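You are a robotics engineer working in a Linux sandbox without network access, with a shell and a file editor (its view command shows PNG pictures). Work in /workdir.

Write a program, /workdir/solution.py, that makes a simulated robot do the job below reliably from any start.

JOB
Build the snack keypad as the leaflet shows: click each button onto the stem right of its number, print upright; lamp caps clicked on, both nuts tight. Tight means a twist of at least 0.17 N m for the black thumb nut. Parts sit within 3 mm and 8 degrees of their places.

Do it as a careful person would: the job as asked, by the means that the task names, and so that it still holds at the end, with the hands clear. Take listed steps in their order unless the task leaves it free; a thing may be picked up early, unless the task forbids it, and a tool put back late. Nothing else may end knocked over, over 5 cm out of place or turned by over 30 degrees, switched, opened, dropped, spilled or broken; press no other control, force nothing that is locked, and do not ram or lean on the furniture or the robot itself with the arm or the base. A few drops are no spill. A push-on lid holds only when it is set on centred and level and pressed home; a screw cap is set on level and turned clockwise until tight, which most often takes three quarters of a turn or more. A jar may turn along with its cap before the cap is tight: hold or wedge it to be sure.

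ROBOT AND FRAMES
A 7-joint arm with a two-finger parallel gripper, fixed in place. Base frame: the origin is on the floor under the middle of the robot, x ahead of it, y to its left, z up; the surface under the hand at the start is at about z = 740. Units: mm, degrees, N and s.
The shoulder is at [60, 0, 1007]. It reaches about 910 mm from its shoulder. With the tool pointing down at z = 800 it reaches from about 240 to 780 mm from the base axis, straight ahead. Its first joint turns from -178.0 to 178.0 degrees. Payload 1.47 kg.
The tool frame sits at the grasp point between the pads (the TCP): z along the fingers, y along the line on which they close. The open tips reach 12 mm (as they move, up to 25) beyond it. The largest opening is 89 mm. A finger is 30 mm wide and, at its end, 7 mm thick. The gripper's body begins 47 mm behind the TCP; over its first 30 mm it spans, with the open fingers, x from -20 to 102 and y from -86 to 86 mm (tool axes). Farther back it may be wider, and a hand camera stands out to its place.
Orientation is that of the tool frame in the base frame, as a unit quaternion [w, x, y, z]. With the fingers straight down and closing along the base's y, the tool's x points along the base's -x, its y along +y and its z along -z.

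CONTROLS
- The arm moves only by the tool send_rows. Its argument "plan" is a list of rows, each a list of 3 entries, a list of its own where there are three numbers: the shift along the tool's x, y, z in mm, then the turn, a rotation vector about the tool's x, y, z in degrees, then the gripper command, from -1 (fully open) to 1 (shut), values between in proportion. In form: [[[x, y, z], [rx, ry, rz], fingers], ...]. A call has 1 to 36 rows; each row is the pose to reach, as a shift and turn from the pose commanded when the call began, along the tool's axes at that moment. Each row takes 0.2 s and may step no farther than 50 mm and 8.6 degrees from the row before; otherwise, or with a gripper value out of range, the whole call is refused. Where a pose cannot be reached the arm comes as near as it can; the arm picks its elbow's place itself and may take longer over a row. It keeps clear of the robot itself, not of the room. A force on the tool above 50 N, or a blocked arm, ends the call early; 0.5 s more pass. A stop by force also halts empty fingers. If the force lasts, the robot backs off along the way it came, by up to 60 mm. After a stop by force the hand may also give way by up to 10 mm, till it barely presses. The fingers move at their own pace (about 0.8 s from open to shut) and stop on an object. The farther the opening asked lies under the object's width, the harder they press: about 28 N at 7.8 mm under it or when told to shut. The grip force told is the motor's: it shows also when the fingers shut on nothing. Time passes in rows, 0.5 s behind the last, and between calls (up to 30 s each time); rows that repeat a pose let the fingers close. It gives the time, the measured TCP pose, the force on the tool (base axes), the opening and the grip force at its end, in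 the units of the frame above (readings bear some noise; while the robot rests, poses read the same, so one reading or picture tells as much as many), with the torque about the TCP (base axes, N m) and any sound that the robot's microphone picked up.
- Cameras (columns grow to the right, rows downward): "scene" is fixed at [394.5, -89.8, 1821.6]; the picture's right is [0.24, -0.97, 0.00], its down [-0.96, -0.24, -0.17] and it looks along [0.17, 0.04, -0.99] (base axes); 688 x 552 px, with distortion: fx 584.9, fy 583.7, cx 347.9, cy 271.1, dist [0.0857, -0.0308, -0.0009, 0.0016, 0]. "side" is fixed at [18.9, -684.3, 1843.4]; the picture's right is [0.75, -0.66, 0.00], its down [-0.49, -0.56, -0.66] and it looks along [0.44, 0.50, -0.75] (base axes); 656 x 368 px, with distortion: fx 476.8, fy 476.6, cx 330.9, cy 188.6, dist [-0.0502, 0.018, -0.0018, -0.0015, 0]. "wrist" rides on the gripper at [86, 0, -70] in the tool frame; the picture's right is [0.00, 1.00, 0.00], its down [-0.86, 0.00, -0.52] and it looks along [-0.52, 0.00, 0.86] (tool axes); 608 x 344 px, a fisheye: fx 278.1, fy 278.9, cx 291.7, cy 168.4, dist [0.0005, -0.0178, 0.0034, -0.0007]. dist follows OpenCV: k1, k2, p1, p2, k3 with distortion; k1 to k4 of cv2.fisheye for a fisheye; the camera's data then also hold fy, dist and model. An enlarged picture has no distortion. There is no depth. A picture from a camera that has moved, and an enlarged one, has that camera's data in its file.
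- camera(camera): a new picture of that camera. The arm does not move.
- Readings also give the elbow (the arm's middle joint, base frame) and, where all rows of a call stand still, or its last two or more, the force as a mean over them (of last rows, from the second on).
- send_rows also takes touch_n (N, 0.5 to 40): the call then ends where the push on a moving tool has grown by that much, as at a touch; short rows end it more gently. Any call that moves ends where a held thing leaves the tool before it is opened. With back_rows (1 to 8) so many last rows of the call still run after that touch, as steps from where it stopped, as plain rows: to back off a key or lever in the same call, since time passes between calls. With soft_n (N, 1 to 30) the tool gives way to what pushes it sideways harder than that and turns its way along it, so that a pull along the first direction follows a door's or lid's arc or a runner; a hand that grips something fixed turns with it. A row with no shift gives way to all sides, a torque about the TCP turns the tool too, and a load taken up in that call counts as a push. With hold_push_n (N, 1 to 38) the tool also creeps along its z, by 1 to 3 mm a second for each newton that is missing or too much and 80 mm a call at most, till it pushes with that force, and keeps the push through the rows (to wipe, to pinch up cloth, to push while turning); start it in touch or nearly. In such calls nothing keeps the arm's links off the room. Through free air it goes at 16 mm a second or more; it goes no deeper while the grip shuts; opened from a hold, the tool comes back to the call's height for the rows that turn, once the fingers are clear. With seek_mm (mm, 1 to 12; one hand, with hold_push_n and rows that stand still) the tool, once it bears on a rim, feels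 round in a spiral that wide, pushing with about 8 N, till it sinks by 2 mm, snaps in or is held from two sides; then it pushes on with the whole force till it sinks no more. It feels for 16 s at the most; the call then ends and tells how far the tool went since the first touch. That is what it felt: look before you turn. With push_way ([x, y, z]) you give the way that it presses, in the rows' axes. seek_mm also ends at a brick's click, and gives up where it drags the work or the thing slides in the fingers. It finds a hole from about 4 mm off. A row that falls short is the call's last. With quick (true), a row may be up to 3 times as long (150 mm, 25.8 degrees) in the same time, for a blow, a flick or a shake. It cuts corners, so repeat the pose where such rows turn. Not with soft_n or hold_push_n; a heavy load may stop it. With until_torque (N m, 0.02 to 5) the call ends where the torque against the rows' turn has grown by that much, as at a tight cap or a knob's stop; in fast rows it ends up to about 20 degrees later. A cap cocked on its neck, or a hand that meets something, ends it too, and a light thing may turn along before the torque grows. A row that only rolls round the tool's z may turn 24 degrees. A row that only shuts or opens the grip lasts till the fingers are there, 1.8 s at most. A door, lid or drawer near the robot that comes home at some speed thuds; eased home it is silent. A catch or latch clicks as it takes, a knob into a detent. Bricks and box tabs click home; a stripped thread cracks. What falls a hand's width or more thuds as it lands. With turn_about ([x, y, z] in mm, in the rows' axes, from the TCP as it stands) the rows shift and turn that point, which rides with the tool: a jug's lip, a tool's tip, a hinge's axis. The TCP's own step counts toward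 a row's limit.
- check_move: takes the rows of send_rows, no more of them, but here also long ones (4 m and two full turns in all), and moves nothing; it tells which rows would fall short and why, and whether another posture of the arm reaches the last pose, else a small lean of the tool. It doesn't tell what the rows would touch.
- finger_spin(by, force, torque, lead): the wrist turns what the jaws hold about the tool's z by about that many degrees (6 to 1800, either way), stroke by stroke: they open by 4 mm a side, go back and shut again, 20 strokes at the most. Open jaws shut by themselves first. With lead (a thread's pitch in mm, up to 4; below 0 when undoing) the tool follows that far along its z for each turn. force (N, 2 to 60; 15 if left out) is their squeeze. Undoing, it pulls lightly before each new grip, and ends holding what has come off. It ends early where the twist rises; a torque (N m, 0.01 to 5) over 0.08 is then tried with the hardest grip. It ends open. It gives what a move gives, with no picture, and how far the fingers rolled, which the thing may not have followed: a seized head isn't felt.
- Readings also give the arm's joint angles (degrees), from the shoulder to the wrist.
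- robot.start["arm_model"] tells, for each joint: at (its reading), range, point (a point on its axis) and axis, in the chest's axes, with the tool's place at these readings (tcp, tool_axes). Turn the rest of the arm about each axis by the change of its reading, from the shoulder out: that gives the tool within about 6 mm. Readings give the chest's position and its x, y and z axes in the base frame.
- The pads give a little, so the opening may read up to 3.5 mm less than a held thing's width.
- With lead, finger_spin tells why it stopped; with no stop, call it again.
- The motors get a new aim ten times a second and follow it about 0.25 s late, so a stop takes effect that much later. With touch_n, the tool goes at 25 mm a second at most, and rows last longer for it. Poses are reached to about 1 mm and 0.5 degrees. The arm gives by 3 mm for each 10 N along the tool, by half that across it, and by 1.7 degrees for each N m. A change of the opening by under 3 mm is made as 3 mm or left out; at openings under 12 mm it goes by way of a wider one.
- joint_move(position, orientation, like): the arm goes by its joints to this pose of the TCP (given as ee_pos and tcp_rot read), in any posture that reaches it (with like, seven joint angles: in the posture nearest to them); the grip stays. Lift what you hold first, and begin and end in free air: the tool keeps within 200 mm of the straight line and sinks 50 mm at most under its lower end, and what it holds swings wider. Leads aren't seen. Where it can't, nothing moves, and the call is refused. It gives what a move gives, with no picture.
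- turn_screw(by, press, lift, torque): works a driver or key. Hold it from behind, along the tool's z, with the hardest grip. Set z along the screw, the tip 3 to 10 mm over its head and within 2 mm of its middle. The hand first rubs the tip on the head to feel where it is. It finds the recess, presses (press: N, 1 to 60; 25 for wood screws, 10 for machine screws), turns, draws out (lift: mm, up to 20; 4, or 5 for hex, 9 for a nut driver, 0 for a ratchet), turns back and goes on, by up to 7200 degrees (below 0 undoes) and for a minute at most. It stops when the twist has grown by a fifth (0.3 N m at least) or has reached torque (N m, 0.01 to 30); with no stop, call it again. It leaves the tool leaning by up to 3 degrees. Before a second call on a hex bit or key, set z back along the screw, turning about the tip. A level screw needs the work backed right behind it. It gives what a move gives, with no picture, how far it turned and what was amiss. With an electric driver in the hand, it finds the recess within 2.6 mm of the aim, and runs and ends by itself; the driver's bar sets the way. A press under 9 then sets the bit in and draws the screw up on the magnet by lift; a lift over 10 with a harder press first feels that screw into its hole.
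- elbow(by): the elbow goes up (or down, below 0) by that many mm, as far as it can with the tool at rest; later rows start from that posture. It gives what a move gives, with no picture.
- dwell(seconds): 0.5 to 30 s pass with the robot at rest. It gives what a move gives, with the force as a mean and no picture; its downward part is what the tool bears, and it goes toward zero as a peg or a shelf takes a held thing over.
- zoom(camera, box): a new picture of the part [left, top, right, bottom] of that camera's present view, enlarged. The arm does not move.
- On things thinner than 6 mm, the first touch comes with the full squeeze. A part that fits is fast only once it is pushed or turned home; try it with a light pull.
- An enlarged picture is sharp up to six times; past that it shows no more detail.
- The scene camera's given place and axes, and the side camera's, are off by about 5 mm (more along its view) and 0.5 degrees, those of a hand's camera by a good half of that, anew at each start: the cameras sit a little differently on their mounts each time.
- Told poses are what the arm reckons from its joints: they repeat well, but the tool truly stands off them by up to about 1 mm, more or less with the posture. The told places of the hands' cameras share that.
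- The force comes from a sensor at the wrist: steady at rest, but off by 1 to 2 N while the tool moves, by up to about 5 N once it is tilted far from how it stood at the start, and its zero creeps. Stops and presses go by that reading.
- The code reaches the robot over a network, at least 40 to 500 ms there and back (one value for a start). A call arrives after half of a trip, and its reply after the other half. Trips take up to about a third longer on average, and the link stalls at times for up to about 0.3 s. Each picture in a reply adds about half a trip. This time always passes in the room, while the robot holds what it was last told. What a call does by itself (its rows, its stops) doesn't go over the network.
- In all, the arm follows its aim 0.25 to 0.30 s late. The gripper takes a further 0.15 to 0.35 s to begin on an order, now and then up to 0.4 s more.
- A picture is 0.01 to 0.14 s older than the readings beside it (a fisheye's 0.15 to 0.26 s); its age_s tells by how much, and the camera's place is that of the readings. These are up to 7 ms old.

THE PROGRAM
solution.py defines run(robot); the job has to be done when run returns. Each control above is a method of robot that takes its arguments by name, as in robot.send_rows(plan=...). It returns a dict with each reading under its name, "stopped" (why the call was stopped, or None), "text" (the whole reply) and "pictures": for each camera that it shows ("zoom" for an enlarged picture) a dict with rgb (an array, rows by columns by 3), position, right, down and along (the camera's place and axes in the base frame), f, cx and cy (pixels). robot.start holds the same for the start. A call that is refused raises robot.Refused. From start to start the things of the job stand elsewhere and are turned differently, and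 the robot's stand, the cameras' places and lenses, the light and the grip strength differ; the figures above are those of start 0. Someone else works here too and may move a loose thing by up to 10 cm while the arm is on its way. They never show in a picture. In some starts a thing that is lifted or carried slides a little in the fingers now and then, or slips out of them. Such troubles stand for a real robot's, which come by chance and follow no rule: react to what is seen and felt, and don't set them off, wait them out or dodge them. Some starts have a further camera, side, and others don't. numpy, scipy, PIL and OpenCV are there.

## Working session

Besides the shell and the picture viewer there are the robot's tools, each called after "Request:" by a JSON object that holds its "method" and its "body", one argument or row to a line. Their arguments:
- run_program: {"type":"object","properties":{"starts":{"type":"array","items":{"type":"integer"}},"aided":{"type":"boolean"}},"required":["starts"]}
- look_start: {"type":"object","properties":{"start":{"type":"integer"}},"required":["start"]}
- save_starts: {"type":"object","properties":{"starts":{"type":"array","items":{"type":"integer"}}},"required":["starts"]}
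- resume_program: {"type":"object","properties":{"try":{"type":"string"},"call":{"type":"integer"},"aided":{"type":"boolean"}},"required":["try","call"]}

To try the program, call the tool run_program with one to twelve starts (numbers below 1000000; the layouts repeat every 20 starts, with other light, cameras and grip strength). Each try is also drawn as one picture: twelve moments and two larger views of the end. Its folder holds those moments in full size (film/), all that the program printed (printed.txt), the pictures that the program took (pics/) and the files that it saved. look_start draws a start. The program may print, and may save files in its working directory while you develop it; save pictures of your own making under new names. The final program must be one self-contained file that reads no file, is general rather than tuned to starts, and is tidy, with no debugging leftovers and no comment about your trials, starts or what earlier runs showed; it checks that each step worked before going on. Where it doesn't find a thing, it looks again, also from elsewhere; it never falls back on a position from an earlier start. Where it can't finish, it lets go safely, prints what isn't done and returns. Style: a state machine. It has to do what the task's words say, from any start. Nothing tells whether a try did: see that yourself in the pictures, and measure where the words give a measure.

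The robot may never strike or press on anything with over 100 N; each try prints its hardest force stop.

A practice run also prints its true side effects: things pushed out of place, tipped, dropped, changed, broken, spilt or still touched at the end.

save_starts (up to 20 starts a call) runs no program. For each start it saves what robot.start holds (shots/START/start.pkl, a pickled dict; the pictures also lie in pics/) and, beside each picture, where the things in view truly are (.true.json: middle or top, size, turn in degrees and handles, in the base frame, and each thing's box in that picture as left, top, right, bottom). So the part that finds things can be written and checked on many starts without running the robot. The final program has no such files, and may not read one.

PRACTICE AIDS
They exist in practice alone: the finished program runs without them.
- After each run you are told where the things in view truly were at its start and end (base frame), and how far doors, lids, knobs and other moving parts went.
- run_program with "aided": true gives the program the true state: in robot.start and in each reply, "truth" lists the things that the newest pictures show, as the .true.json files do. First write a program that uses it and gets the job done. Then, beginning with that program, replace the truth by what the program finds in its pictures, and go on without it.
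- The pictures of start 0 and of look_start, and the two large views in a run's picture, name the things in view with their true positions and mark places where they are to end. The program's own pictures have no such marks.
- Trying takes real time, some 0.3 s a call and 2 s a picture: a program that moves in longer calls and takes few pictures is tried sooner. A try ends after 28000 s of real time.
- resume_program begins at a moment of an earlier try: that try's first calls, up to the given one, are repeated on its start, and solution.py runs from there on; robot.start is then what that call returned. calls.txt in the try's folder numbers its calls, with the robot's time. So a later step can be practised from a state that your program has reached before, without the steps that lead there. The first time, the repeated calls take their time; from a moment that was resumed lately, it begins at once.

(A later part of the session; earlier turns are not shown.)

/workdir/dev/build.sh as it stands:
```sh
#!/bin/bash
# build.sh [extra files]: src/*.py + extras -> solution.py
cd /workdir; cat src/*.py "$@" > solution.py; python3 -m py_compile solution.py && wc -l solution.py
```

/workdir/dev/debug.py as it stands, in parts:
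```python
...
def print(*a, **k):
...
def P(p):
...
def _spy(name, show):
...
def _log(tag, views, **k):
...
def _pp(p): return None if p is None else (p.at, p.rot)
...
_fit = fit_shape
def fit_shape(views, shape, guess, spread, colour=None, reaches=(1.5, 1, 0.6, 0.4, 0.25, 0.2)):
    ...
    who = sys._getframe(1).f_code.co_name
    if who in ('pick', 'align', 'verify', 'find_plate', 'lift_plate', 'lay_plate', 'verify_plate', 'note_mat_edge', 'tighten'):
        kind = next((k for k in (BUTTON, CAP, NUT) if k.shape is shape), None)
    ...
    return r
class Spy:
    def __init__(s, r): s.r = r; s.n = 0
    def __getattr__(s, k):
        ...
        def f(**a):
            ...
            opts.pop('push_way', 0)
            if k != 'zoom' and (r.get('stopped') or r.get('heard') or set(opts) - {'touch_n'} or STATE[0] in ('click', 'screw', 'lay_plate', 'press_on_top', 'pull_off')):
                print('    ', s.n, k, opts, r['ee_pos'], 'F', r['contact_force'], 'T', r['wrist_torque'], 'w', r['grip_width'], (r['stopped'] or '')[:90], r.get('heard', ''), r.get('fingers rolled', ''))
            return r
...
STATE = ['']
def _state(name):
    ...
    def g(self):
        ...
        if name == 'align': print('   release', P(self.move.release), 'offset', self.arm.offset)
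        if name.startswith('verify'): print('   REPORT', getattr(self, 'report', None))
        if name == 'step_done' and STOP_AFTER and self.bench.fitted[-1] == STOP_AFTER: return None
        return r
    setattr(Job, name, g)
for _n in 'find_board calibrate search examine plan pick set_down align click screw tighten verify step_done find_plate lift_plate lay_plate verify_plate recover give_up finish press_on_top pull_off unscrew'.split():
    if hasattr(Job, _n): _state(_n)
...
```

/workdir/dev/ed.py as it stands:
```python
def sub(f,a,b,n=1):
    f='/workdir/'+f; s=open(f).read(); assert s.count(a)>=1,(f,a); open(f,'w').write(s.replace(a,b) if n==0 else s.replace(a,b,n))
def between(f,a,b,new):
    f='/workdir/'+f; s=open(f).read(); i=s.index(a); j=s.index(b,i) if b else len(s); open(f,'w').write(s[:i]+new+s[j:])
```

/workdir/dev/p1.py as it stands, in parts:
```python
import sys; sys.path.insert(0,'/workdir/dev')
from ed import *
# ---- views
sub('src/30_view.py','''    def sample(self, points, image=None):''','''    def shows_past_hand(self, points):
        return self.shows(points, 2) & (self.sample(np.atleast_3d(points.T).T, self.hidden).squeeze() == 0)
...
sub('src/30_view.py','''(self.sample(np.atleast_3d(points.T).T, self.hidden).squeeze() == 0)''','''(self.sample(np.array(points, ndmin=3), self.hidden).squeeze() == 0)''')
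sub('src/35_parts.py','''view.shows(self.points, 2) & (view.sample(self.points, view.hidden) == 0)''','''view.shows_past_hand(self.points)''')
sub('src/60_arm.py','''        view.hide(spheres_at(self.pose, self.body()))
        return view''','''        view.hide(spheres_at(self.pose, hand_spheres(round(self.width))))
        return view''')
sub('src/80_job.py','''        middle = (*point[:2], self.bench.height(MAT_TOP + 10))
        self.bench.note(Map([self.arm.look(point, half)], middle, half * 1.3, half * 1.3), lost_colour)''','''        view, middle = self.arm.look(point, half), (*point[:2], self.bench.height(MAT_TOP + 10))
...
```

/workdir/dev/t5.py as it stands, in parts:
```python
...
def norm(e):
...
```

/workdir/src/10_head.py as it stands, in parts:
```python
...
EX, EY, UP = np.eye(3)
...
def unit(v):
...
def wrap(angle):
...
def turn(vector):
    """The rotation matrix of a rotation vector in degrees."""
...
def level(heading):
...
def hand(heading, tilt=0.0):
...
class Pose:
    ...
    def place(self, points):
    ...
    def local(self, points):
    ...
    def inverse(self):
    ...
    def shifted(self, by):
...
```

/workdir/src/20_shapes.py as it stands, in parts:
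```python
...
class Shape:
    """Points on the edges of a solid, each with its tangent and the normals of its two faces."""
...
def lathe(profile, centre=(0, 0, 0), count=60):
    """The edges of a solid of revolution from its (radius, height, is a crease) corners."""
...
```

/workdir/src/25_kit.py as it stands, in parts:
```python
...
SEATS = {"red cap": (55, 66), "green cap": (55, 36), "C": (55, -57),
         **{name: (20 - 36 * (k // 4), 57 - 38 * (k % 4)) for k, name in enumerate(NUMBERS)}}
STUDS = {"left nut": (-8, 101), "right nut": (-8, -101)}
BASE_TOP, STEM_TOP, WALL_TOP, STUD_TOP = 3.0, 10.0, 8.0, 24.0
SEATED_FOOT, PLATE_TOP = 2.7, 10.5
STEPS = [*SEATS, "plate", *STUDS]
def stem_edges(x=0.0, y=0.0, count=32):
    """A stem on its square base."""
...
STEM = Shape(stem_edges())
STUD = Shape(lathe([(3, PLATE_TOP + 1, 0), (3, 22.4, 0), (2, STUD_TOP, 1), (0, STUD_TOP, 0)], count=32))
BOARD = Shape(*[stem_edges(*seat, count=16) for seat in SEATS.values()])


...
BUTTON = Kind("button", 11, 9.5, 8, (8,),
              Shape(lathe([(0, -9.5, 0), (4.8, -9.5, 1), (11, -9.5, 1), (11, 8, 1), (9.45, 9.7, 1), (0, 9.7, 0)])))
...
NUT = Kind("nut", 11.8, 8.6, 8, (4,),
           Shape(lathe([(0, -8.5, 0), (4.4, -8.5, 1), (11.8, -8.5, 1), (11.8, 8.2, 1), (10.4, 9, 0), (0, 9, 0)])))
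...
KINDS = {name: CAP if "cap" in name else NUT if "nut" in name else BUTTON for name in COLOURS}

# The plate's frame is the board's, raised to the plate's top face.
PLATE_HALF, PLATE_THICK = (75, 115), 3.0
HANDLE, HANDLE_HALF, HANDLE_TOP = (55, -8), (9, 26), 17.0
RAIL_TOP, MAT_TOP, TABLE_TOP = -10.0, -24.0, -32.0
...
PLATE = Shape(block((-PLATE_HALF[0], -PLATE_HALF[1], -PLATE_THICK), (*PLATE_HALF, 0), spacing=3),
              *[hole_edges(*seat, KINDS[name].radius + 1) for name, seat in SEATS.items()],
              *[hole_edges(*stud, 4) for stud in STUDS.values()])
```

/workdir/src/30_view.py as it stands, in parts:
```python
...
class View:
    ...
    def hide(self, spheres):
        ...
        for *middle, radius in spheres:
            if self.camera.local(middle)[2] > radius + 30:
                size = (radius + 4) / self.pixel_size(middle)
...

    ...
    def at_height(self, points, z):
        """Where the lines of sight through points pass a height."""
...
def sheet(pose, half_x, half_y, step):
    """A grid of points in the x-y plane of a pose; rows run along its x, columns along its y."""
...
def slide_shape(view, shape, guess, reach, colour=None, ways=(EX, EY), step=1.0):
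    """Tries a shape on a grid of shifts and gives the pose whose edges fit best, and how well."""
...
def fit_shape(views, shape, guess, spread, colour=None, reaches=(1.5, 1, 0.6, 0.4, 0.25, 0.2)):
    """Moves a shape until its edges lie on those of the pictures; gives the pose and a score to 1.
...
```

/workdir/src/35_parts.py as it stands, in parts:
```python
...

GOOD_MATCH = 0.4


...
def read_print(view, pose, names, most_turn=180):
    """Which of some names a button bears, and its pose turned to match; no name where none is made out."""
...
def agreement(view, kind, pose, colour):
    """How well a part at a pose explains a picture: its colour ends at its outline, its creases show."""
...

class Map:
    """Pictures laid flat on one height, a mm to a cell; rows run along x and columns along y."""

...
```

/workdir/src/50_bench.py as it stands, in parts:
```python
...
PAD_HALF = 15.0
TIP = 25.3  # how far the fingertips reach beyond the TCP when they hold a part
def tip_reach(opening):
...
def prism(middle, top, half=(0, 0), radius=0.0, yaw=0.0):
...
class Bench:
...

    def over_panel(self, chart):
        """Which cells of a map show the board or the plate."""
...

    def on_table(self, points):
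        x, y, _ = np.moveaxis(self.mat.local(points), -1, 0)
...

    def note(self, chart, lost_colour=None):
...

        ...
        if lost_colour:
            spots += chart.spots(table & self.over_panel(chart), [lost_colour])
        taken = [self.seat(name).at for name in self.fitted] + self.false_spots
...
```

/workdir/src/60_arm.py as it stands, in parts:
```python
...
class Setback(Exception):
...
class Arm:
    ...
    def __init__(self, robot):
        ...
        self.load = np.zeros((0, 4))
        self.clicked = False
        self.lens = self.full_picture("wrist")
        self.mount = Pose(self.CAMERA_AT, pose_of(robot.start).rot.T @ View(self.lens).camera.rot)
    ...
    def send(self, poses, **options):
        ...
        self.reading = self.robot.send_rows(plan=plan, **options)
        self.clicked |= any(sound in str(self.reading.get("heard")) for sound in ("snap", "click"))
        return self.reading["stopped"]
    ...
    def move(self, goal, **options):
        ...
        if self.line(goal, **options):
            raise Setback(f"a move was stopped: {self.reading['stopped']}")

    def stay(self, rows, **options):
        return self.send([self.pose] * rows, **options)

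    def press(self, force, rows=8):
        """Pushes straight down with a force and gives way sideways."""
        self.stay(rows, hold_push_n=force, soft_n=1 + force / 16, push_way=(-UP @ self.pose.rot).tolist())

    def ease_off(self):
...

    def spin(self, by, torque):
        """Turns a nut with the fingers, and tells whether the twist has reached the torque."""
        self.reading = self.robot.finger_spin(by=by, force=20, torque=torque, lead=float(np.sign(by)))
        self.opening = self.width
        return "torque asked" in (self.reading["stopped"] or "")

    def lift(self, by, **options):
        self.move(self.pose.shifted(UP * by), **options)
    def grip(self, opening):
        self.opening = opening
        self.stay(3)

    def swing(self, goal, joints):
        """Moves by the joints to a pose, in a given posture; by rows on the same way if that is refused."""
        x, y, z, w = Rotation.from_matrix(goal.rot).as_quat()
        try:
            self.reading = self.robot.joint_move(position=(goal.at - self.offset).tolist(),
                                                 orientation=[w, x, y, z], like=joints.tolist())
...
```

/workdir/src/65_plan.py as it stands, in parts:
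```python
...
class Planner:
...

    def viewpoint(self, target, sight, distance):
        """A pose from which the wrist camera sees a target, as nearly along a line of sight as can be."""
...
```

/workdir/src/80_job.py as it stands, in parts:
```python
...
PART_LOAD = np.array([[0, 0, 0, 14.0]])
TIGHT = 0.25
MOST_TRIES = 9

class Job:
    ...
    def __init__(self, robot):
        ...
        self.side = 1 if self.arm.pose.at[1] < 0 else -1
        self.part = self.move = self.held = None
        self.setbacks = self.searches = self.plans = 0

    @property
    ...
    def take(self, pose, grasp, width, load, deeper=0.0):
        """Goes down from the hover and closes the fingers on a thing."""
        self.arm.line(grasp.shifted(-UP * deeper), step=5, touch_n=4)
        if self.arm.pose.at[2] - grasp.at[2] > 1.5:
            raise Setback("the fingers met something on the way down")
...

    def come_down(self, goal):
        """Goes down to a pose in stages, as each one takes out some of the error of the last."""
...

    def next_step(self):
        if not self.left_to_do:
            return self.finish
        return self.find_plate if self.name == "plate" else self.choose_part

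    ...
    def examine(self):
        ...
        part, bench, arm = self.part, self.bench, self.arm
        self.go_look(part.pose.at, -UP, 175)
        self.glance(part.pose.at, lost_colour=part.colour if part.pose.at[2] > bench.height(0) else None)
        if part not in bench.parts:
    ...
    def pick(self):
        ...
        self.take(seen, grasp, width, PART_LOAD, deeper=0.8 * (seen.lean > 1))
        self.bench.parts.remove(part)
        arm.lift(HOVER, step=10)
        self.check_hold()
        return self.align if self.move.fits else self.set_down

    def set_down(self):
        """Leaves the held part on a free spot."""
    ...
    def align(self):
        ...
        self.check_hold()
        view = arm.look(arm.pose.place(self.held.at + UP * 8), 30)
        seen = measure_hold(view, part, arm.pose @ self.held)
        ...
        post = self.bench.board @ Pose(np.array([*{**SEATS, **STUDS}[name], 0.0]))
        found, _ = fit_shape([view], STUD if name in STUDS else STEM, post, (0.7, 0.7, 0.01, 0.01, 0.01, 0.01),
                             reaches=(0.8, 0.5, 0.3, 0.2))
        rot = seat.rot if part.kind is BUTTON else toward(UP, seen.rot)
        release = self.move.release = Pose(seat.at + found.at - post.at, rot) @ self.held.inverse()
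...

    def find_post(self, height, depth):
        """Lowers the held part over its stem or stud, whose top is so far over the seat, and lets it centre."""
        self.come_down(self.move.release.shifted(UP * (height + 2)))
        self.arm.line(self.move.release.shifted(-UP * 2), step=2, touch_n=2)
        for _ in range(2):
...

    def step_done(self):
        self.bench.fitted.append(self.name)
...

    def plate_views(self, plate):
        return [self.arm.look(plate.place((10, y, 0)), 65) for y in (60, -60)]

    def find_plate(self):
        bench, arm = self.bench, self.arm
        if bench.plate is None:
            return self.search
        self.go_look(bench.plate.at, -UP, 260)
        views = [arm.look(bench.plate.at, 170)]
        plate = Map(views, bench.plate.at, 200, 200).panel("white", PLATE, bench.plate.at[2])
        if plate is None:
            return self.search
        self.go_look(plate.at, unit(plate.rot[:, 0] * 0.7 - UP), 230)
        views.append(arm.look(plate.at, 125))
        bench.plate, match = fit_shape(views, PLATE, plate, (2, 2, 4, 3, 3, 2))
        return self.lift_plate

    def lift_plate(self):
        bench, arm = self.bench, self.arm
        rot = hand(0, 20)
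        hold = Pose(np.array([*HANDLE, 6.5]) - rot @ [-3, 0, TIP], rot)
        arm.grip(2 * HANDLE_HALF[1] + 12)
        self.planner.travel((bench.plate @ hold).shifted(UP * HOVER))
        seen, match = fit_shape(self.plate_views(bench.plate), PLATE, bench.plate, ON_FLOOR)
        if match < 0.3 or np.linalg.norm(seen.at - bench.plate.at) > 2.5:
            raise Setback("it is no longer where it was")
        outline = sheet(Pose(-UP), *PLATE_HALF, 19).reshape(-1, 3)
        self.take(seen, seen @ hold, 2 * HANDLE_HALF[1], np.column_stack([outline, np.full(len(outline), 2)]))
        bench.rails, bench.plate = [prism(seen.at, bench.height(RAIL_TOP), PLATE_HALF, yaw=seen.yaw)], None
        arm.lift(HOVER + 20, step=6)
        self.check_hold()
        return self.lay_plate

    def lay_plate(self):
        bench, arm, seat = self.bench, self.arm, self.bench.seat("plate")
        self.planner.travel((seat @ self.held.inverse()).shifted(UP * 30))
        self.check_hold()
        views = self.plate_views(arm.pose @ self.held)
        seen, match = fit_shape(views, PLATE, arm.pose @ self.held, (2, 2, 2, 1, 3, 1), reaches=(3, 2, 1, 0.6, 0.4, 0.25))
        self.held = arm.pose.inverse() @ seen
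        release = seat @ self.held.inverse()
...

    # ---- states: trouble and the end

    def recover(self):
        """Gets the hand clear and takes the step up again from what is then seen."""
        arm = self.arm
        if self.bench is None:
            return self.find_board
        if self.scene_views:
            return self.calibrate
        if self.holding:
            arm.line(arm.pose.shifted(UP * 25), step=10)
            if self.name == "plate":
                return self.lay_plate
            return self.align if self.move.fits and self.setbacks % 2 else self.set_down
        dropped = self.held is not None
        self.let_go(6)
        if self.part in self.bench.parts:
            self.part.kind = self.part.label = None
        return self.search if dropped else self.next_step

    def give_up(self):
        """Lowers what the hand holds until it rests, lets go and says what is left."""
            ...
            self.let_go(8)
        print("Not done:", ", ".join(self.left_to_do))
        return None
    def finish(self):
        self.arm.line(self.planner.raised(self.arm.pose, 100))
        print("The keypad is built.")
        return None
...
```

View /workdir/tmp/m.png

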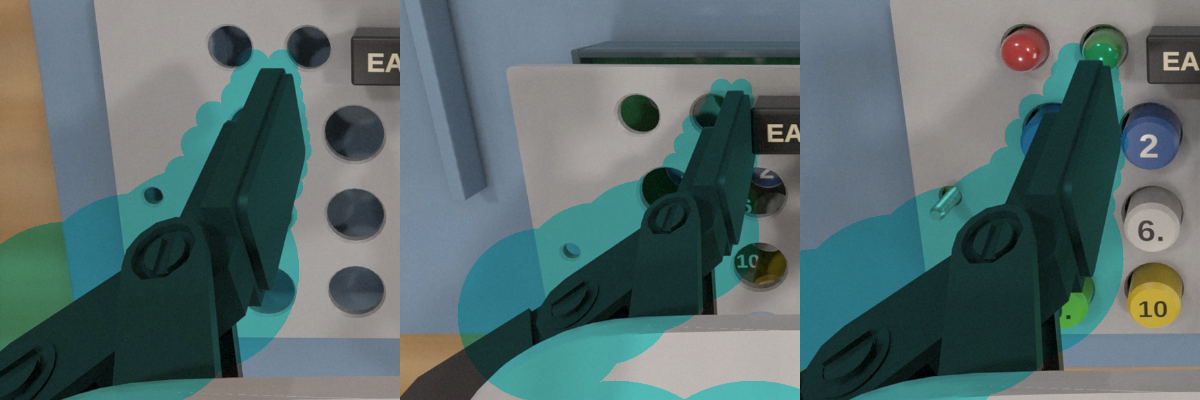

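```bash
cd /workdir && cat > dev/p2.py <<'E'
import sys; sys.path.insert(0,'/workdir/dev')
from ed import *
sub('src/30_view.py','> radius + 30:','> radius + 10:')
# ---- kit
sub('src/25_kit.py','''BOARD = Shape(*[stem_edges(*seat, count=16) for seat in SEATS.values()])
''','')
sub('src/25_kit.py','''# The plate's frame is''','''
def board_shape(fitted=()):
    """The stems of the board, and the tops of the parts that already cover some of them."""
    def top_edges(kind, x, y):
        side, top = SEATED_FOOT + kind.half + kind.straight, SEATED_FOOT + 2 * kind.half
        profile = [(kind.radius, side - 4, 0), (kind.radius, side, 0), (kind.radius - top + side, top, 1), (0, top, 0)]
        return lathe(profile, (x, y, 0), 32)

    return Shape(*[top_edges(KINDS[name], *seat) if name in fitted else stem_edges(*seat, count=16)
                   for name, seat in SEATS.items()])


BOARD = board_shape()

# The plate's frame is''')
# ---- arm
sub('src/60_arm.py','''    def press(self, force, rows=8):
        """Pushes straight down with a force and gives way sideways."""
        self.stay(rows, hold_push_n=force, soft_n=1 + force / 16, push_way=(-UP @ self.pose.rot).tolist())
''','''    def press(self, force, rows=8, stir=0.0):
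        """Pushes straight down with a force and gives way sideways, while it stirs in circles of some radius."""
        start = self.pose
        circles = [start.shifted(level(a) * stir * min(1, a / 180)) for a in range(45, 765, 45)] if stir else []
        self.send(circles + [start] * rows, hold_push_n=force, soft_n=max(2 if stir else 1, force / 8),
                  push_way=(-UP @ start.rot).tolist())
''')
sub('src/60_arm.py','''    def stay(self, rows, **options):
        return self.send([self.pose] * rows, **options)

''','')
sub('src/60_arm.py','''        self.stay(3)
''','''        self.send([self.pose] * 3)
''')
sub('src/60_arm.py','''            raise Setback(f"a move was stopped: {self.reading['stopped']}")

    def look(''','''            raise Setback(f"a move was stopped: {self.reading['stopped']}")
        self.reading = self.robot.dwell(seconds=0.5)

    def look(''')
sub('src/60_arm.py','''by rows on the same way if that is refused."""''','''by rows on the same way if that is refused.

        It then waits for the hand to settle, as a picture is a little older than its readings.
        """''')
sub('src/60_arm.py','self.clicked |= any(','self.fast |= any(')
sub('src/60_arm.py','''        self.clicked = False
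''','''        self.fast = False  # whether the thing last taken has clicked on or come tight
''')
between('src/60_arm.py','    def spin(','    def lift(','''    def spin(self, by, torque):
        """Turns a nut with the fingers; gives why that ended early, or an empty text."""
        self.reading = self.robot.finger_spin(by=by, force=20, torque=torque, lead=float(np.sign(by)))
        self.opening = self.width if self.reading["grip_force"] < 5 else 0
        return self.reading["stopped"] or ""

''')
# ---- bench
between('src/50_bench.py','    def over_panel(','    def on_table(','''    def over_panel(self, chart, with_plate=True):
        """Which cells of a map show the board or the loose plate."""
        over = np.zeros(chart.covered.shape, bool)
        for panel in filter(None, (self.board, with_plate and self.plate)):
            for z in (panel.at[2] + WALL_TOP, self.height(MAT_TOP)):
                over |= np.all(abs(panel.local(chart.views[0].at_height(chart.points, z))[..., :2])
                               < np.add(PLATE_HALF, 2), axis=-1)
        return over

''')
sub('src/50_bench.py','''table & self.over_panel(chart), [lost_colour])''','''table & self.over_panel(chart, lost_colour != "white"), [lost_colour])''')
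# ---- parts
sub('src/35_parts.py','''class Map:''','''def measure_plate(views, guesses):
    """The pose of the plate that fits the views best, starting from each of some guesses; or None."""
    fits = [fit_shape(views, PLATE, guess, (2, 2, 4, 3, 3, 2), reaches=(3, 2, 1, 0.6, 0.4)) for guess in guesses]
    pose, match = max(fits, key=lambda fit: fit[1], default=(None, 0))
    return pose if match > PLATE_MATCH else None


class Map:''')
sub('src/35_parts.py','GOOD_MATCH = 0.4\n','GOOD_MATCH, PLATE_MATCH = 0.4, 0.5\n')
# ---- planner
sub('src/65_plan.py','''    def viewpoint(''','''    def plate_hold(self, plate):
        """The hand's pose on the plate's handle, in the plate's frame; tilted more to reach a far plate."""
        for tilt in (20, 25, 30, 35, 40):
            rot = hand(0, tilt)
            corner = rot @ [-PAD_HALF, 0, tip_reach(2 * HANDLE_HALF[1])]
            hold = Pose(np.array([HANDLE[0] - HANDLE_HALF[0] - 1, HANDLE[1], 4.5]) - corner, rot)
            if self.reaches((plate @ hold).shifted(EX * 5), self.bench.space(), (0, HOVER + 20)):
                return hold
        raise Setback("its handle is out of reach")

    def viewpoint(''')
# ---- job
J='src/80_job.py'
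sub(J,'''        self.part = self.move = self.held = None
''','''        self.part = self.move = self.held = None
        self.faults = []
''')
sub(J,'''        self.arm.line(grasp.shifted(-UP * deeper), step=5, touch_n=4)
        if self.arm.pose.at[2] - grasp.at[2] > 1.5:''','''        self.arm.fast = False
        self.arm.line(grasp.shifted(-UP * deeper), step=5, touch_n=4)
        if self.arm.pose.at[2] - grasp.at[2] > 1.5:''')
sub(J,'''    def next_step(self):
        if not self.left_to_do:
            return self.finish
''','''    def refind_board(self):
        """Measures the board again, with what is fitted on it, in case it was moved."""
        bench, shape = self.bench, board_shape(self.bench.fitted)
        self.park()
        chart = self.scene_map(self.arm.overview())
        board = chart.panel("white" if "plate" in bench.fitted else "green", shape, bench.board.at[2]) or bench.board
        self.go_look(board.at, -UP, 230)
        view = self.arm.look(board.at, 125)
        board, match = fit_shape([view], shape, slide_shape(view, shape, board, 8)[0], ON_FLOOR)
        if match > GOOD_MATCH and np.linalg.norm(board.at - bench.board.at) + abs(board.yaw - bench.board.yaw) > 1.5:
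            if self.holding and self.move.fits:
                self.move.release = board @ bench.board.inverse() @ self.move.release
            bench.board = board
        return self.next_step

    def next_step(self):
        """Goes on with the held thing, but sets it down for a new grip at every third setback; else with the next."""
        if not self.left_to_do:
            return self.finish
        if self.holding and self.name == "plate":
            return self.lay_plate if self.setbacks % 3 else self.put_back_plate
        if self.holding:
            return self.align if self.move.fits and self.setbacks % 3 else self.set_down
''')
sub(J,'''        self.bench.parts.remove(part)
        arm.lift(HOVER, step=10)
        self.check_hold()
        return self.align if self.move.fits else self.set_down
''','''        self.bench.parts.remove(part)
        if not self.pull_lightly():
            return self.verify
        self.check_hold()
        return self.align if self.move.fits else self.set_down
''')
sub(J,'''    def come_down(''','''    def pull_lightly(self):
        """Lifts the held thing and tells whether it came; one that is fast is let go where it is."""
        start = self.arm.pose
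        if not self.arm.fast and not self.arm.line(start.shifted(UP * HOVER), step=5, touch_n=LIGHT_PULL):
            return True
        self.arm.fast = True
        self.arm.line(start, step=2, touch_n=LIGHT_PULL * 2)
        self.let_go(RELEASE_SLACK)
        return False

    def come_down(''')
sub(J,'TIGHT = 0.25\n','LIGHT_PULL, TIGHT = 6.0, 0.25\n')
sub(J,'''        self.go_look(part.pose.at, -UP, 175)
        self.glance(part.pose.at, lost_colour''','''        self.go_look(part.pose.at, -UP, 175)
        self.glance(part.pose.at, lost_colour''')
sub(J,'''        found, _ = fit_shape([view], STUD if name in STUDS else STEM, post, (0.7, 0.7, 0.01, 0.01, 0.01, 0.01),
                             reaches=(0.8, 0.5, 0.3, 0.2))
''','''        found, match = fit_shape([view], STUD if name in STUDS else STEM, post, (0.7, 0.7, 0.01, 0.01, 0.01, 0.01),
                                 reaches=(0.8, 0.5, 0.3, 0.2))
        if match < 0.3:
            raise Setback("its post is not seen")
''')
sub(J,'arm.look(arm.pose.place(self.held.at + UP * 8), 30)','arm.look(arm.pose.place(self.held.at + UP * 10), 33)')
between(J,'    def find_post(','    def step_done(','''    def settle_on(self, top, home, force):
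        """Lowers the held thing over posts that reach so far over its seat, and stirs until it is nearly home."""
        self.come_down(self.move.release.shifted(UP * (top + 2)))
        self.arm.line(self.move.release.shifted(-UP * 2), step=2, touch_n=force / 2)
        for rows, stir in ((10, 0), (3, 1), (3, 1.5)):
            self.arm.press(force, rows, stir)
            self.check_hold()
            if self.over_release() < home:
                return
        raise Setback("it did not go down over its post")

    def push_home(self, *forces):
        """Pushes harder and harder until the part is heard to click, and tells whether it did."""
        for force in forces:
            if not self.arm.fast:
                self.arm.press(force)
        return self.arm.fast

    def click(self):
        self.settle_on(STEM_TOP - SEATED_FOOT, 2.8, 4)
        clicked = self.push_home(14, 20)
        self.let_go(RELEASE_SLACK)
        return self.verify if clicked else self.press_on_top

    def press_on_top(self):
        """Presses a part that is on its stem, but has not clicked, with the shut fingertips."""
        arm, seat = self.arm, self.bench.seat(self.name)
        top = hand_over(seat.at, self.move.release.yaw, 180 - self.move.release.lean, 0, 0)
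        top = top.shifted(seat.place(UP * self.part.kind.half) - top.place([-12 * (top.lean < 176), 0, TIP]))
        arm.grip(0)
        arm.line(top.shifted(UP * 10), step=10, touch_n=4)
        arm.line(top.shifted(-UP * 2), step=2, touch_n=3)
        clicked = self.push_home(20, 32)
        arm.lift(HOVER - 10, step=10, rest=3)
        arm.grip(2 * self.part.kind.radius + RELEASE_SLACK)
        return self.verify if clicked else self.take_off

    def screw(self):
        """Sets the nut on its stud and spins it down until the twist has reached TIGHT."""
        arm = self.arm
        self.settle_on(STUD_TOP - PLATE_TOP, 9.5, 4)
        self.held, arm.load = None, np.zeros((0, 4))
        while not arm.fast and self.over_release() > -2:
            arm.fast = "torque asked" in arm.spin(720, TIGHT)
        arm.lift(HOVER, step=10, rest=3)
        return self.verify

    def verify(self):
        """Checks in a picture that the part sits down on its seat, with its print upright."""
        name, kind, colour, seat = self.name, self.part.kind, self.part.colour, self.bench.seat(self.name)
        view = self.arm.look(seat.at, 26)
        seen, _ = slide_shape(view, kind.shape, seat, 9, colour, (UP, self.arm.pose.rot[:, 1] / 6), 0.5)
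        seen, _ = fit_shape([view], kind.shape, seen, (0.4, 0.4, 2, 1, 1, 0.01), colour)
        if agreement(view, kind, seen, colour) < GOOD_MATCH:
            raise Setback("it is not seen on its seat")
        label, seen = read_print(view, seen, [name], 40) if kind is BUTTON else (None, seen)
        right = abs(seen.at[2] - seat.at[2]) < 3.5 and not (label and abs(wrap(seen.yaw - seat.yaw)) > 8)
        if not self.arm.fast or (kind is NUT and not right):
            return self.take_off
        if not right:
            self.faults.append(f"{name} (clicked on, but not straight)")
        return self.step_done

    def take_off(self):
        """Takes a part that is not right off its post again, unless it proves to be fast."""
        arm, kind = self.arm, self.part.kind
        self.take(self.bench.seat(self.name), self.move.release, 2 * kind.radius, PART_LOAD)
        if kind is NUT and not any("come off" in arm.spin(-1080, 2 * TIGHT) for _ in range(4)):
            self.held = None
            raise Setback("it does not come off its stud")
        return self.set_down if self.pull_lightly() else self.verify

''')
between(J,'    def plate_views(','    # ---- states: trouble','''    def plate_views(self, plate):
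        return [self.arm.look(plate.place((10, y, 0)), 65) for y in (60, -60)]

    def find_plate(self):
        """Measures the plate from two sides, at whatever height it lies; on its seat, the step is done."""
        bench, arm, seat = self.bench, self.arm, self.bench.seat("plate")
        if bench.plate is None:
            return self.search
        last, views = bench.plate, []
        for sight, distance in ((-UP, 260), (unit(last.rot[:, 0] * 0.7 - UP), 250)):
            self.go_look(last.at, sight, distance)
            views.append(arm.look(last.at, 170 if distance > 250 else 135))
        heights = [bench.height(z) for z in (MAT_TOP + 5, RAIL_TOP + PLATE_THICK, PLATE_TOP, PLATE_TOP + 13)]
        guesses = [Map(views[:1], (*last.at[:2], z), 200, 200).panel("white", PLATE, z) for z in heights]
        plate = measure_plate(views, [last, *filter(None, guesses)])
        if plate is None:
            return self.search
        bench.plate = plate
        corners = sheet(Pose(np.zeros(3)), *PLATE_HALF, 75)
        return self.step_done if abs(plate.place(corners) - seat.place(corners)).max() < 4 else self.lift_plate

    def lift_plate(self):
        bench, arm = self.bench, self.arm
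        hold = self.planner.plate_hold(bench.plate)
        arm.grip(2 * HANDLE_HALF[1] + 9)
        self.planner.travel((bench.plate @ hold).shifted(UP * HOVER))
        seen = measure_plate(self.plate_views(bench.plate), [bench.plate])
        if seen is None or np.linalg.norm(seen.at - bench.plate.at) > 5:
            raise Setback("it is no longer where it was")
        outline = sheet(Pose(-UP), *PLATE_HALF, 19).reshape(-1, 3)
        self.take(seen, seen @ hold, 2 * HANDLE_HALF[1], np.column_stack([outline, np.full(len(outline), 2)]))
        self.move = Move(seen @ hold, bench.seat("plate") @ hold, True)
        bench.rails = bench.rails or [prism(seen.at, bench.height(RAIL_TOP), PLATE_HALF, yaw=seen.yaw)]
        bench.plate = None
        arm.lift(HOVER + 20, step=5, touch_n=LIGHT_PULL)
        self.check_hold()
        return self.lay_plate

    def lay_plate(self):
        """Measures the plate in the fingers, in which it may have swung, and lowers it over buttons and studs."""
        arm, seat = self.arm, self.bench.seat("plate")
        self.planner.travel((seat @ self.held.inverse()).shifted(UP * HOVER))
        self.check_hold()
        plate, grip = arm.pose @ self.held, np.array([*HANDLE, HANDLE_TOP / 2])
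        swung = [plate @ Pose(grip, turn(EY * angle)) @ Pose(-grip) for angle in range(-21, 7, 3)]
        seen = measure_plate(self.plate_views(plate), swung)
        if seen is None:
            raise Setback("it is not made out in the fingers")
        self.held = arm.pose.inverse() @ seen
        self.move.release = seat @ self.held.inverse()
        arm.move(self.move.release.shifted(UP * HOVER))
        self.settle_on(STUD_TOP - PLATE_TOP + PLATE_THICK, 2, 4)
        self.let_go(4)
        self.bench.plate = seat
        return self.find_plate

    def put_back_plate(self):
        self.planner.travel(self.move.pick.shifted(UP * HOVER))
        self.arm.line(self.move.pick.shifted(-UP * 3), step=3, touch_n=4)
        self.let_go(6)
        return self.search

''')
between(J,'    def recover(','    def give_up(','''    def recover(self):
        """Gets the hand clear and takes the step up again from what is then seen."""
        if self.bench is None:
            return self.find_board
        if self.scene_views:
            return self.calibrate
        if not self.holding:
            dropped = self.held is not None
            self.let_go(6)
            if self.part in self.bench.parts:
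                self.part.kind = self.part.label = None
            if dropped:
                return self.search
        elif not self.pull_lightly():
            return self.search if self.name == "plate" else self.verify
        return self.refind_board if self.setbacks % 3 == 2 else self.next_step

''')
sub(J,'''", ".join(self.left_to_do))''','''", ".join(self.faults + self.left_to_do))''')
sub(J,'''        print("The keypad is built.")''','''        print("Not done: " + ", ".join(self.faults) if self.faults else "The keypad is built.")''')
E
python3 dev/p2.py && bash dev/build.sh && cd dev && python3 t26.py | tail -9
```

```text
1727 solution.py
145 lift_plate   0.81/0.6 0.81/0.6 0.81/0.5 0.77/0.4 0.56/1.8 0.49/37.9 0.49/35.5 0.83/0.7 0.83/0.8 0.21/9.2
145 lay_plate    0.78/0.2 0.78/0.2 0.41/3.3 0.71/0.8 0.44/10.5 0.44/38.1 0.34/34.2 0.77/0.2 0.72/0.4 0.39/10.5
145 verify_plate 0.72/0.2 0.73/0.2 0.33/3.9 0.69/0.4 0.41/9.6 0.44/37.9 0.43/35.7 0.72/0.3 0.41/3.9 0.27/10.0
148 lift_plate   0.77/0.6 0.77/0.5 0.77/0.4 0.71/0.3 0.55/1.2 0.47/38.1 0.47/35.4 0.79/0.7 0.79/0.8 0.20/9.1
148 lay_plate    0.78/0.2 0.78/0.2 0.40/3.6 0.73/0.6 0.43/9.0 0.44/38.1 0.34/34.4 0.77/0.1 0.70/0.4 0.39/10.5
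148 verify_plate 0.72/0.2 0.72/0.2 0.61/0.8 0.66/0.4 0.41/9.3 0.43/38.0 0.41/35.9 0.71/0.3 0.42/3.9 0.26/9.9
152 lift_plate   0.81/0.3 0.81/0.3 0.81/0.2 0.77/0.2 0.64/0.8 0.50/38.0 0.49/35.6 0.83/0.4 0.84/0.5 0.20/9.2
152 lay_plate    0.77/0.2 0.77/0.2 0.45/2.2 0.75/0.4 0.47/7.3 0.44/38.1 0.37/34.8 0.76/0.2 0.55/1.1 0.39/10.1
152 verify_plate 0.70/0.0 0.71/0.1 0.28/4.9 0.58/1.6 0.42/9.1 0.42/38.1 0.40/35.8 0.69/0.3 0.37/3.7 0.23/9.6
```

```bash
cd /workdir && grep -h "finger_spin" runs/020_start145/dbg.txt | cut -c1-260; grep -h "release" runs/020_start145/dbg.txt | tail -2; cat > dev/p3.py <<'E'
import sys; sys.path.insert(0,'/workdir/dev')
from ed import *
J='src/80_job.py'
sub('src/35_parts.py','0.4, 0.5\n','0.4, 0.55\n')
sub(J,'''        while not arm.fast and self.over_release() > -2:
            arm.fast = "torque asked" in arm.spin(720, TIGHT)
''','''        for _ in range(6):
            if not arm.fast and self.over_release() > -2:
                arm.fast = "torque asked" in arm.spin(720, TIGHT)
''')
sub(J,'''            self.arm.press(force, rows, stir)
            self.check_hold()
            if self.over_release() < home:
                return
        raise Setback("it did not go down over its post")
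''','''            if self.over_release() > home:
                self.arm.press(4, rows, stir)
        self.check_hold()
        if self.over_release() > home:
            raise Setback("it did not go down to its seat")
''')
sub(J,'def settle_on(self, top, home, force):','def settle_on(self, top, home):')
sub(J,'touch_n=force / 2','touch_n=2')
sub(J,', 2.8, 4)',', 2.8)'); sub(J,', 9.5, 4)',', 9.5)'); sub(J,'PLATE_THICK, 2, 4)','PLATE_THICK, 2)')
sub(J,'''        self.arm.fast = True
''','''        self.arm.fast = KINDS.get(self.name) is not NUT
''')
sub(J,'''            if self.part in self.bench.parts:
                self.part.kind''','''            if self.part in self.bench.parts:
                if self.part.kind is None:
                    self.bench.parts.remove(self.part)
                self.part.kind''')
D='dev/debug.py'
sub(D,"'find_plate', 'lift_plate', 'lay_plate', 'verify_plate', 'note_mat_edge', 'tighten')","'refind_board', 'note_mat_edge')")
sub(D,"class Spy:","""def _mp(a, r):
    who = __import__('sys')._getframe(2).f_code.co_name
    print('   plate', who, P(r), r and 'm %.2f' % _fit(a[0], PLATE, r, (0.01,) * 6, reaches=(0.4,))[1], r and JOB.bench.seat('plate').local(r.at))
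    _log(who, a[0], kind='PLATE', colour=None, pose=_pp(r or a[1][0]), guess=_pp(a[1][0]))
_spy('measure_plate', _mp)
def _rp(a, r):
    if __import__('sys')._getframe(2).f_code.co_name == 'verify': print('   REPORT', JOB.bench.seat(JOB.name).local(r[1].at), r[0], 'yaw %.1f' % wrap(r[1].yaw - JOB.bench.board.yaw))
_spy('read_print', _rp)
class Spy:""")
sub(D,"        if name.startswith('verify'): print('   REPORT', getattr(self, 'report', None))\n","")
sub(D,"screw tighten verify step_done find_plate lift_plate lay_plate verify_plate recover give_up finish press_on_top pull_off unscrew","screw verify step_done find_plate lift_plate lay_plate put_back_plate refind_board recover give_up finish press_on_top take_off")
sub(D,"'press_on_top', 'pull_off'))","'press_on_top', 'take_off'))")
sub(D,"(r['stopped'] or '')[:90]","(r['stopped'] or '')[:90 if k == 'send_rows' else 300]")
sub(D,"if k != 'zoom' and (","if k not in ('zoom', 'dwell') and (")
E
python3 dev/p3.py; cat > dev/e22.py <<'E'

STEPS[:] = ['green cap', 'C', '1', 'plate', 'left nut', 'right nut']
DONE=set()
def once(k):
    r = k not in DONE; DONE.add(k); return r
_ph=Job.push_home
def push_home(self,*f):
    r=_ph(self,*f)
    if self.name=='C' and once('drag'):
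        self.arm.ease_off()
        p=self.arm.pose; self.arm.line(Pose(p.at+[-15,-25,0],turn(UP*6)@p.rot),step=3)
        self.bench.seat_backup=1; DONE.add('skipverify')
    if self.name=='1' and once('deaf'):
        self.arm.fast=False; return False
    return r
Job.push_home=push_home
_v=Job.verify
def verify(self):
    arm=self.arm
    if self.name=='C': return self.step_done
    r=_v(self)
    if self.name=='left nut' and once('undo'): return self.take_off
    if self.name=='right nut' and once('torque'):
        STATE[0]='screw'
        self.take(self.bench.seat(self.name), self.move.release, 2*NUT.radius, PART_LOAD)
        y0=arm.pose.yaw
        for t in (0.1,0.17,0.22):
            p=arm.pose; arm.send([Pose(p.at,turn(UP*-0.25*k)@p.rot) for k in range(1,30)],until_torque=t)
            print('TORQUE',t,'turned',round(wrap(arm.pose.yaw-y0),2),arm.reading['wrist_torque'],arm.reading['stopped'])
            arm.send([p]*3)
        for t in (0.25,0.35,0.5,0.8):
            arm.spin(90,t); print('SPIN',t,arm.reading['text'][:600].replace('\n',' | '))
        self.held=None; arm.lift(45)
    return r
Job.verify=verify
E
bash dev/build.sh dev/debug.py dev/e22.py
```

```text
     596 finger_spin {'by': 900, 'force': 20, 'torque': 0.25, 'lead': 1.0} [602.1, 30.5, 816.7] F [1.1, 0.4, -0.1] T [-0.08, 0.19, 0.0] w 35.5   900.0
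     597 finger_spin {'by': 900, 'force': 20, 'torque': 0.25, 'lead': 1.0} [601.8, 30.6, 814.6] F [0.8, 0.3, 0.4] T [-0.06, 0.15, 0.0] w 35.5   900.0
     598 finger_spin {'by': 900, 'force': 20, 'torque': 0.25, 'lead': 1.0} [601.0, 30.8, 813.4] F [1.1, 0.3, 0.2] T [-0.06, 0.19, 0.0] w 35.5 the twist at the wrist rose to the torque asked for  373.0
     621 finger_spin {'by': 900, 'force': 20, 'torque': 0.25, 'lead': 1.0} [602.8, -171.5, 816.9] F [1.0, 0.4, -0.1] T [-0.09, 0.17, 0.0] w 35.5   900.0
     622 finger_spin {'by': 900, 'force': 20, 'torque': 0.25, 'lead': 1.0} [601.5, -170.9, 815.5] F [1.0, 0.4, -0.2] T [-0.08, 0.15, 0.0] w 35.5   900.0
     623 finger_spin {'by': 900, 'force': 20, 'torque': 0.25, 'lead': 1.0} [601.3, -171.1, 814.5] F [0.8, 0.4, 0.1] T [-0.08, 0.13, 0.0] w 35.5 the twist at the wrist rose to the torque asked for  320.0
   release [602.4  31.8 811.8] lean179.9 yaw1 ax16 offset [0.7  0.92 0.2 ]
   release [ 602.7 -170.5  811.3] lean179.6 yaw-17 ax73 offset [0.66 0.81 0.06]
1858 solution.py
```

Request:
{"method": "run_program", "body": {
  "starts": [141,148]
}}

```text
start 141: the program ran to its end; ended at 1360 s after 431 calls; force stops 0; side effects: none; picture: runs/022_start141/film.png
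truly, at the start (base frame, mm): face plate middle [755.0, 315.0, 772.0], turned -90.0 degrees; number button middle [729.0, -194.0, 757.0], turned -115.0 degrees; number button middle [763.0, -294.0, 757.0], turned 83.0 degrees; number button middle [620.0, -195.0, 757.0], turned -93.0 degrees; number button middle [622.0, -304.0, 757.0], turned -105.0 degrees; number button middle [551.0, -241.0, 751.0], turned 85.0 degrees; number button middle [681.0, -113.0, 757.0], turned 156.0 degrees; number button middle [676.0, -246.0, 757.0], turned -99.0 degrees; number button middle [678.0, -300.0, 757.0], turned -108.0 degrees; number button middle [593.0, -71.0, 757.0], turned 69.0 degrees; number button middle [730.0, -251.0, 757.0], turned -93.0 degrees; number button middle [678.0, -199.0, 757.0], turned -75.0 degrees; number button middle [761.0, -113.0, 757.0], turned 175.0 degrees; cancel button middle [587.0, 293.0, 757.0], turned -125.0 degrees; red lamp cap middle [587.0, 205.0, 755.0], turned 32.0 degrees; green lamp cap middle [611.0, 105.0, 755.0], turned -145.0 degrees
truly, at the end (base frame, mm): face plate middle [700.0, 20.0, 789.0], turned -95.0 degrees; number button middle [725.0, 75.0, 784.0], turned -95.0 degrees; number button middle [763.0, -294.0, 757.0], turned 83.0 degrees; number button middle [619.0, -196.0, 757.0], turned -93.0 degrees; number button middle [622.0, -304.0, 757.0], turned -105.0 degrees; number button middle [551.0, -241.0, 751.0], turned 85.0 degrees; number button middle [681.0, -113.0, 757.0], turned 156.0 degrees; number button middle [676.0, -247.0, 757.0], turned -99.0 degrees; number button middle [678.0, -300.0, 757.0], turned -108.0 degrees; number button middle [593.0, -71.0, 757.0], turned 69.0 degrees; number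 button middle [730.0, -252.0, 757.0], turned -93.0 degrees; number button middle [678.0, -200.0, 757.0], turned -75.0 degrees; number button middle [761.0, -113.0, 757.0], turned 175.0 degrees; cancel button middle [750.0, -41.0, 784.0], turned -84.0 degrees; red lamp cap middle [583.0, 204.0, 756.0], turned 121.0 degrees; green lamp cap middle [758.0, 52.0, 784.0], turned -96.0 degrees
C: the fingers closed to 0.0 mm instead of 22 mm
1: its post is not seen
1: its post is not seen
left nut: it did not go down to its seat
left nut: it did not go down to its seat
The keypad is built.
END [] calls 431 cpu 28 t 1360.3

start 148: the program ran to its end; ended at 4577 s after 781 calls; force stops 0; side effects: none; picture: runs/022_start148/film.png
truly, at the start (base frame, mm): face plate middle [655.0, 365.0, 772.0], turned -90.0 degrees; number button middle [631.0, -153.0, 757.0], turned 58.0 degrees; number button middle [651.0, -288.0, 757.0], turned -115.0 degrees; number button middle [520.0, -145.0, 757.0], turned -93.0 degrees; number button middle [430.0, -262.0, 749.0], turned -87.0 degrees; number button middle [488.0, -195.0, 757.0], turned 159.0 degrees; number button middle [577.0, -95.0, 757.0], turned -75.0 degrees; number button middle [576.0, -196.0, 757.0], turned -99.0 degrees; number button middle [580.0, -272.0, 757.0], turned -162.0 degrees; number button middle [511.0, -68.0, 757.0], turned 77.0 degrees; number button middle [657.0, -208.0, 757.0], turned 39.0 degrees; number button middle [578.0, -149.0, 757.0], turned -75.0 degrees; number button middle [706.0, -79.0, 757.0], turned 62.0 degrees; cancel button middle [544.0, 235.0, 757.0], turned 157.0 degrees; red lamp cap middle [458.0, 165.0, 747.0], turned -169.0 degrees; green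 lamp cap middle [555.0, 364.0, 755.0], turned 32.0 degrees
truly, at the end (base frame, mm): face plate middle [599.0, 69.0, 789.0], turned -96.0 degrees; number button middle [624.0, 124.0, 784.0], turned -97.0 degrees; number button middle [651.0, -288.0, 757.0], turned -115.0 degrees; number button middle [520.0, -146.0, 757.0], turned -93.0 degrees; number button middle [430.0, -262.0, 749.0], turned -87.0 degrees; number button middle [488.0, -195.0, 757.0], turned 159.0 degrees; number button middle [577.0, -95.0, 757.0], turned -75.0 degrees; number button middle [576.0, -197.0, 757.0], turned -99.0 degrees; number button middle [580.0, -272.0, 757.0], turned -162.0 degrees; number button middle [511.0, -68.0, 757.0], turned 77.0 degrees; number button middle [657.0, -208.0, 757.0], turned 39.0 degrees; number button middle [578.0, -150.0, 757.0], turned -75.0 degrees; number button middle [706.0, -79.0, 757.0], turned 62.0 degrees; cancel button middle [648.0, 7.0, 784.0], turned -84.0 degrees; red lamp cap middle [458.0, 165.0, 747.0], turned -169.0 degrees; green lamp cap middle [657.0, 100.0, 784.0], turned 141.0 degrees
1: its post is not seen
1: its post is not seen
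left nut: its post is not seen
left nut: it did not go down to its seat
The keypad is built.
END [] calls 781 cpu 48 t 4576.5
```

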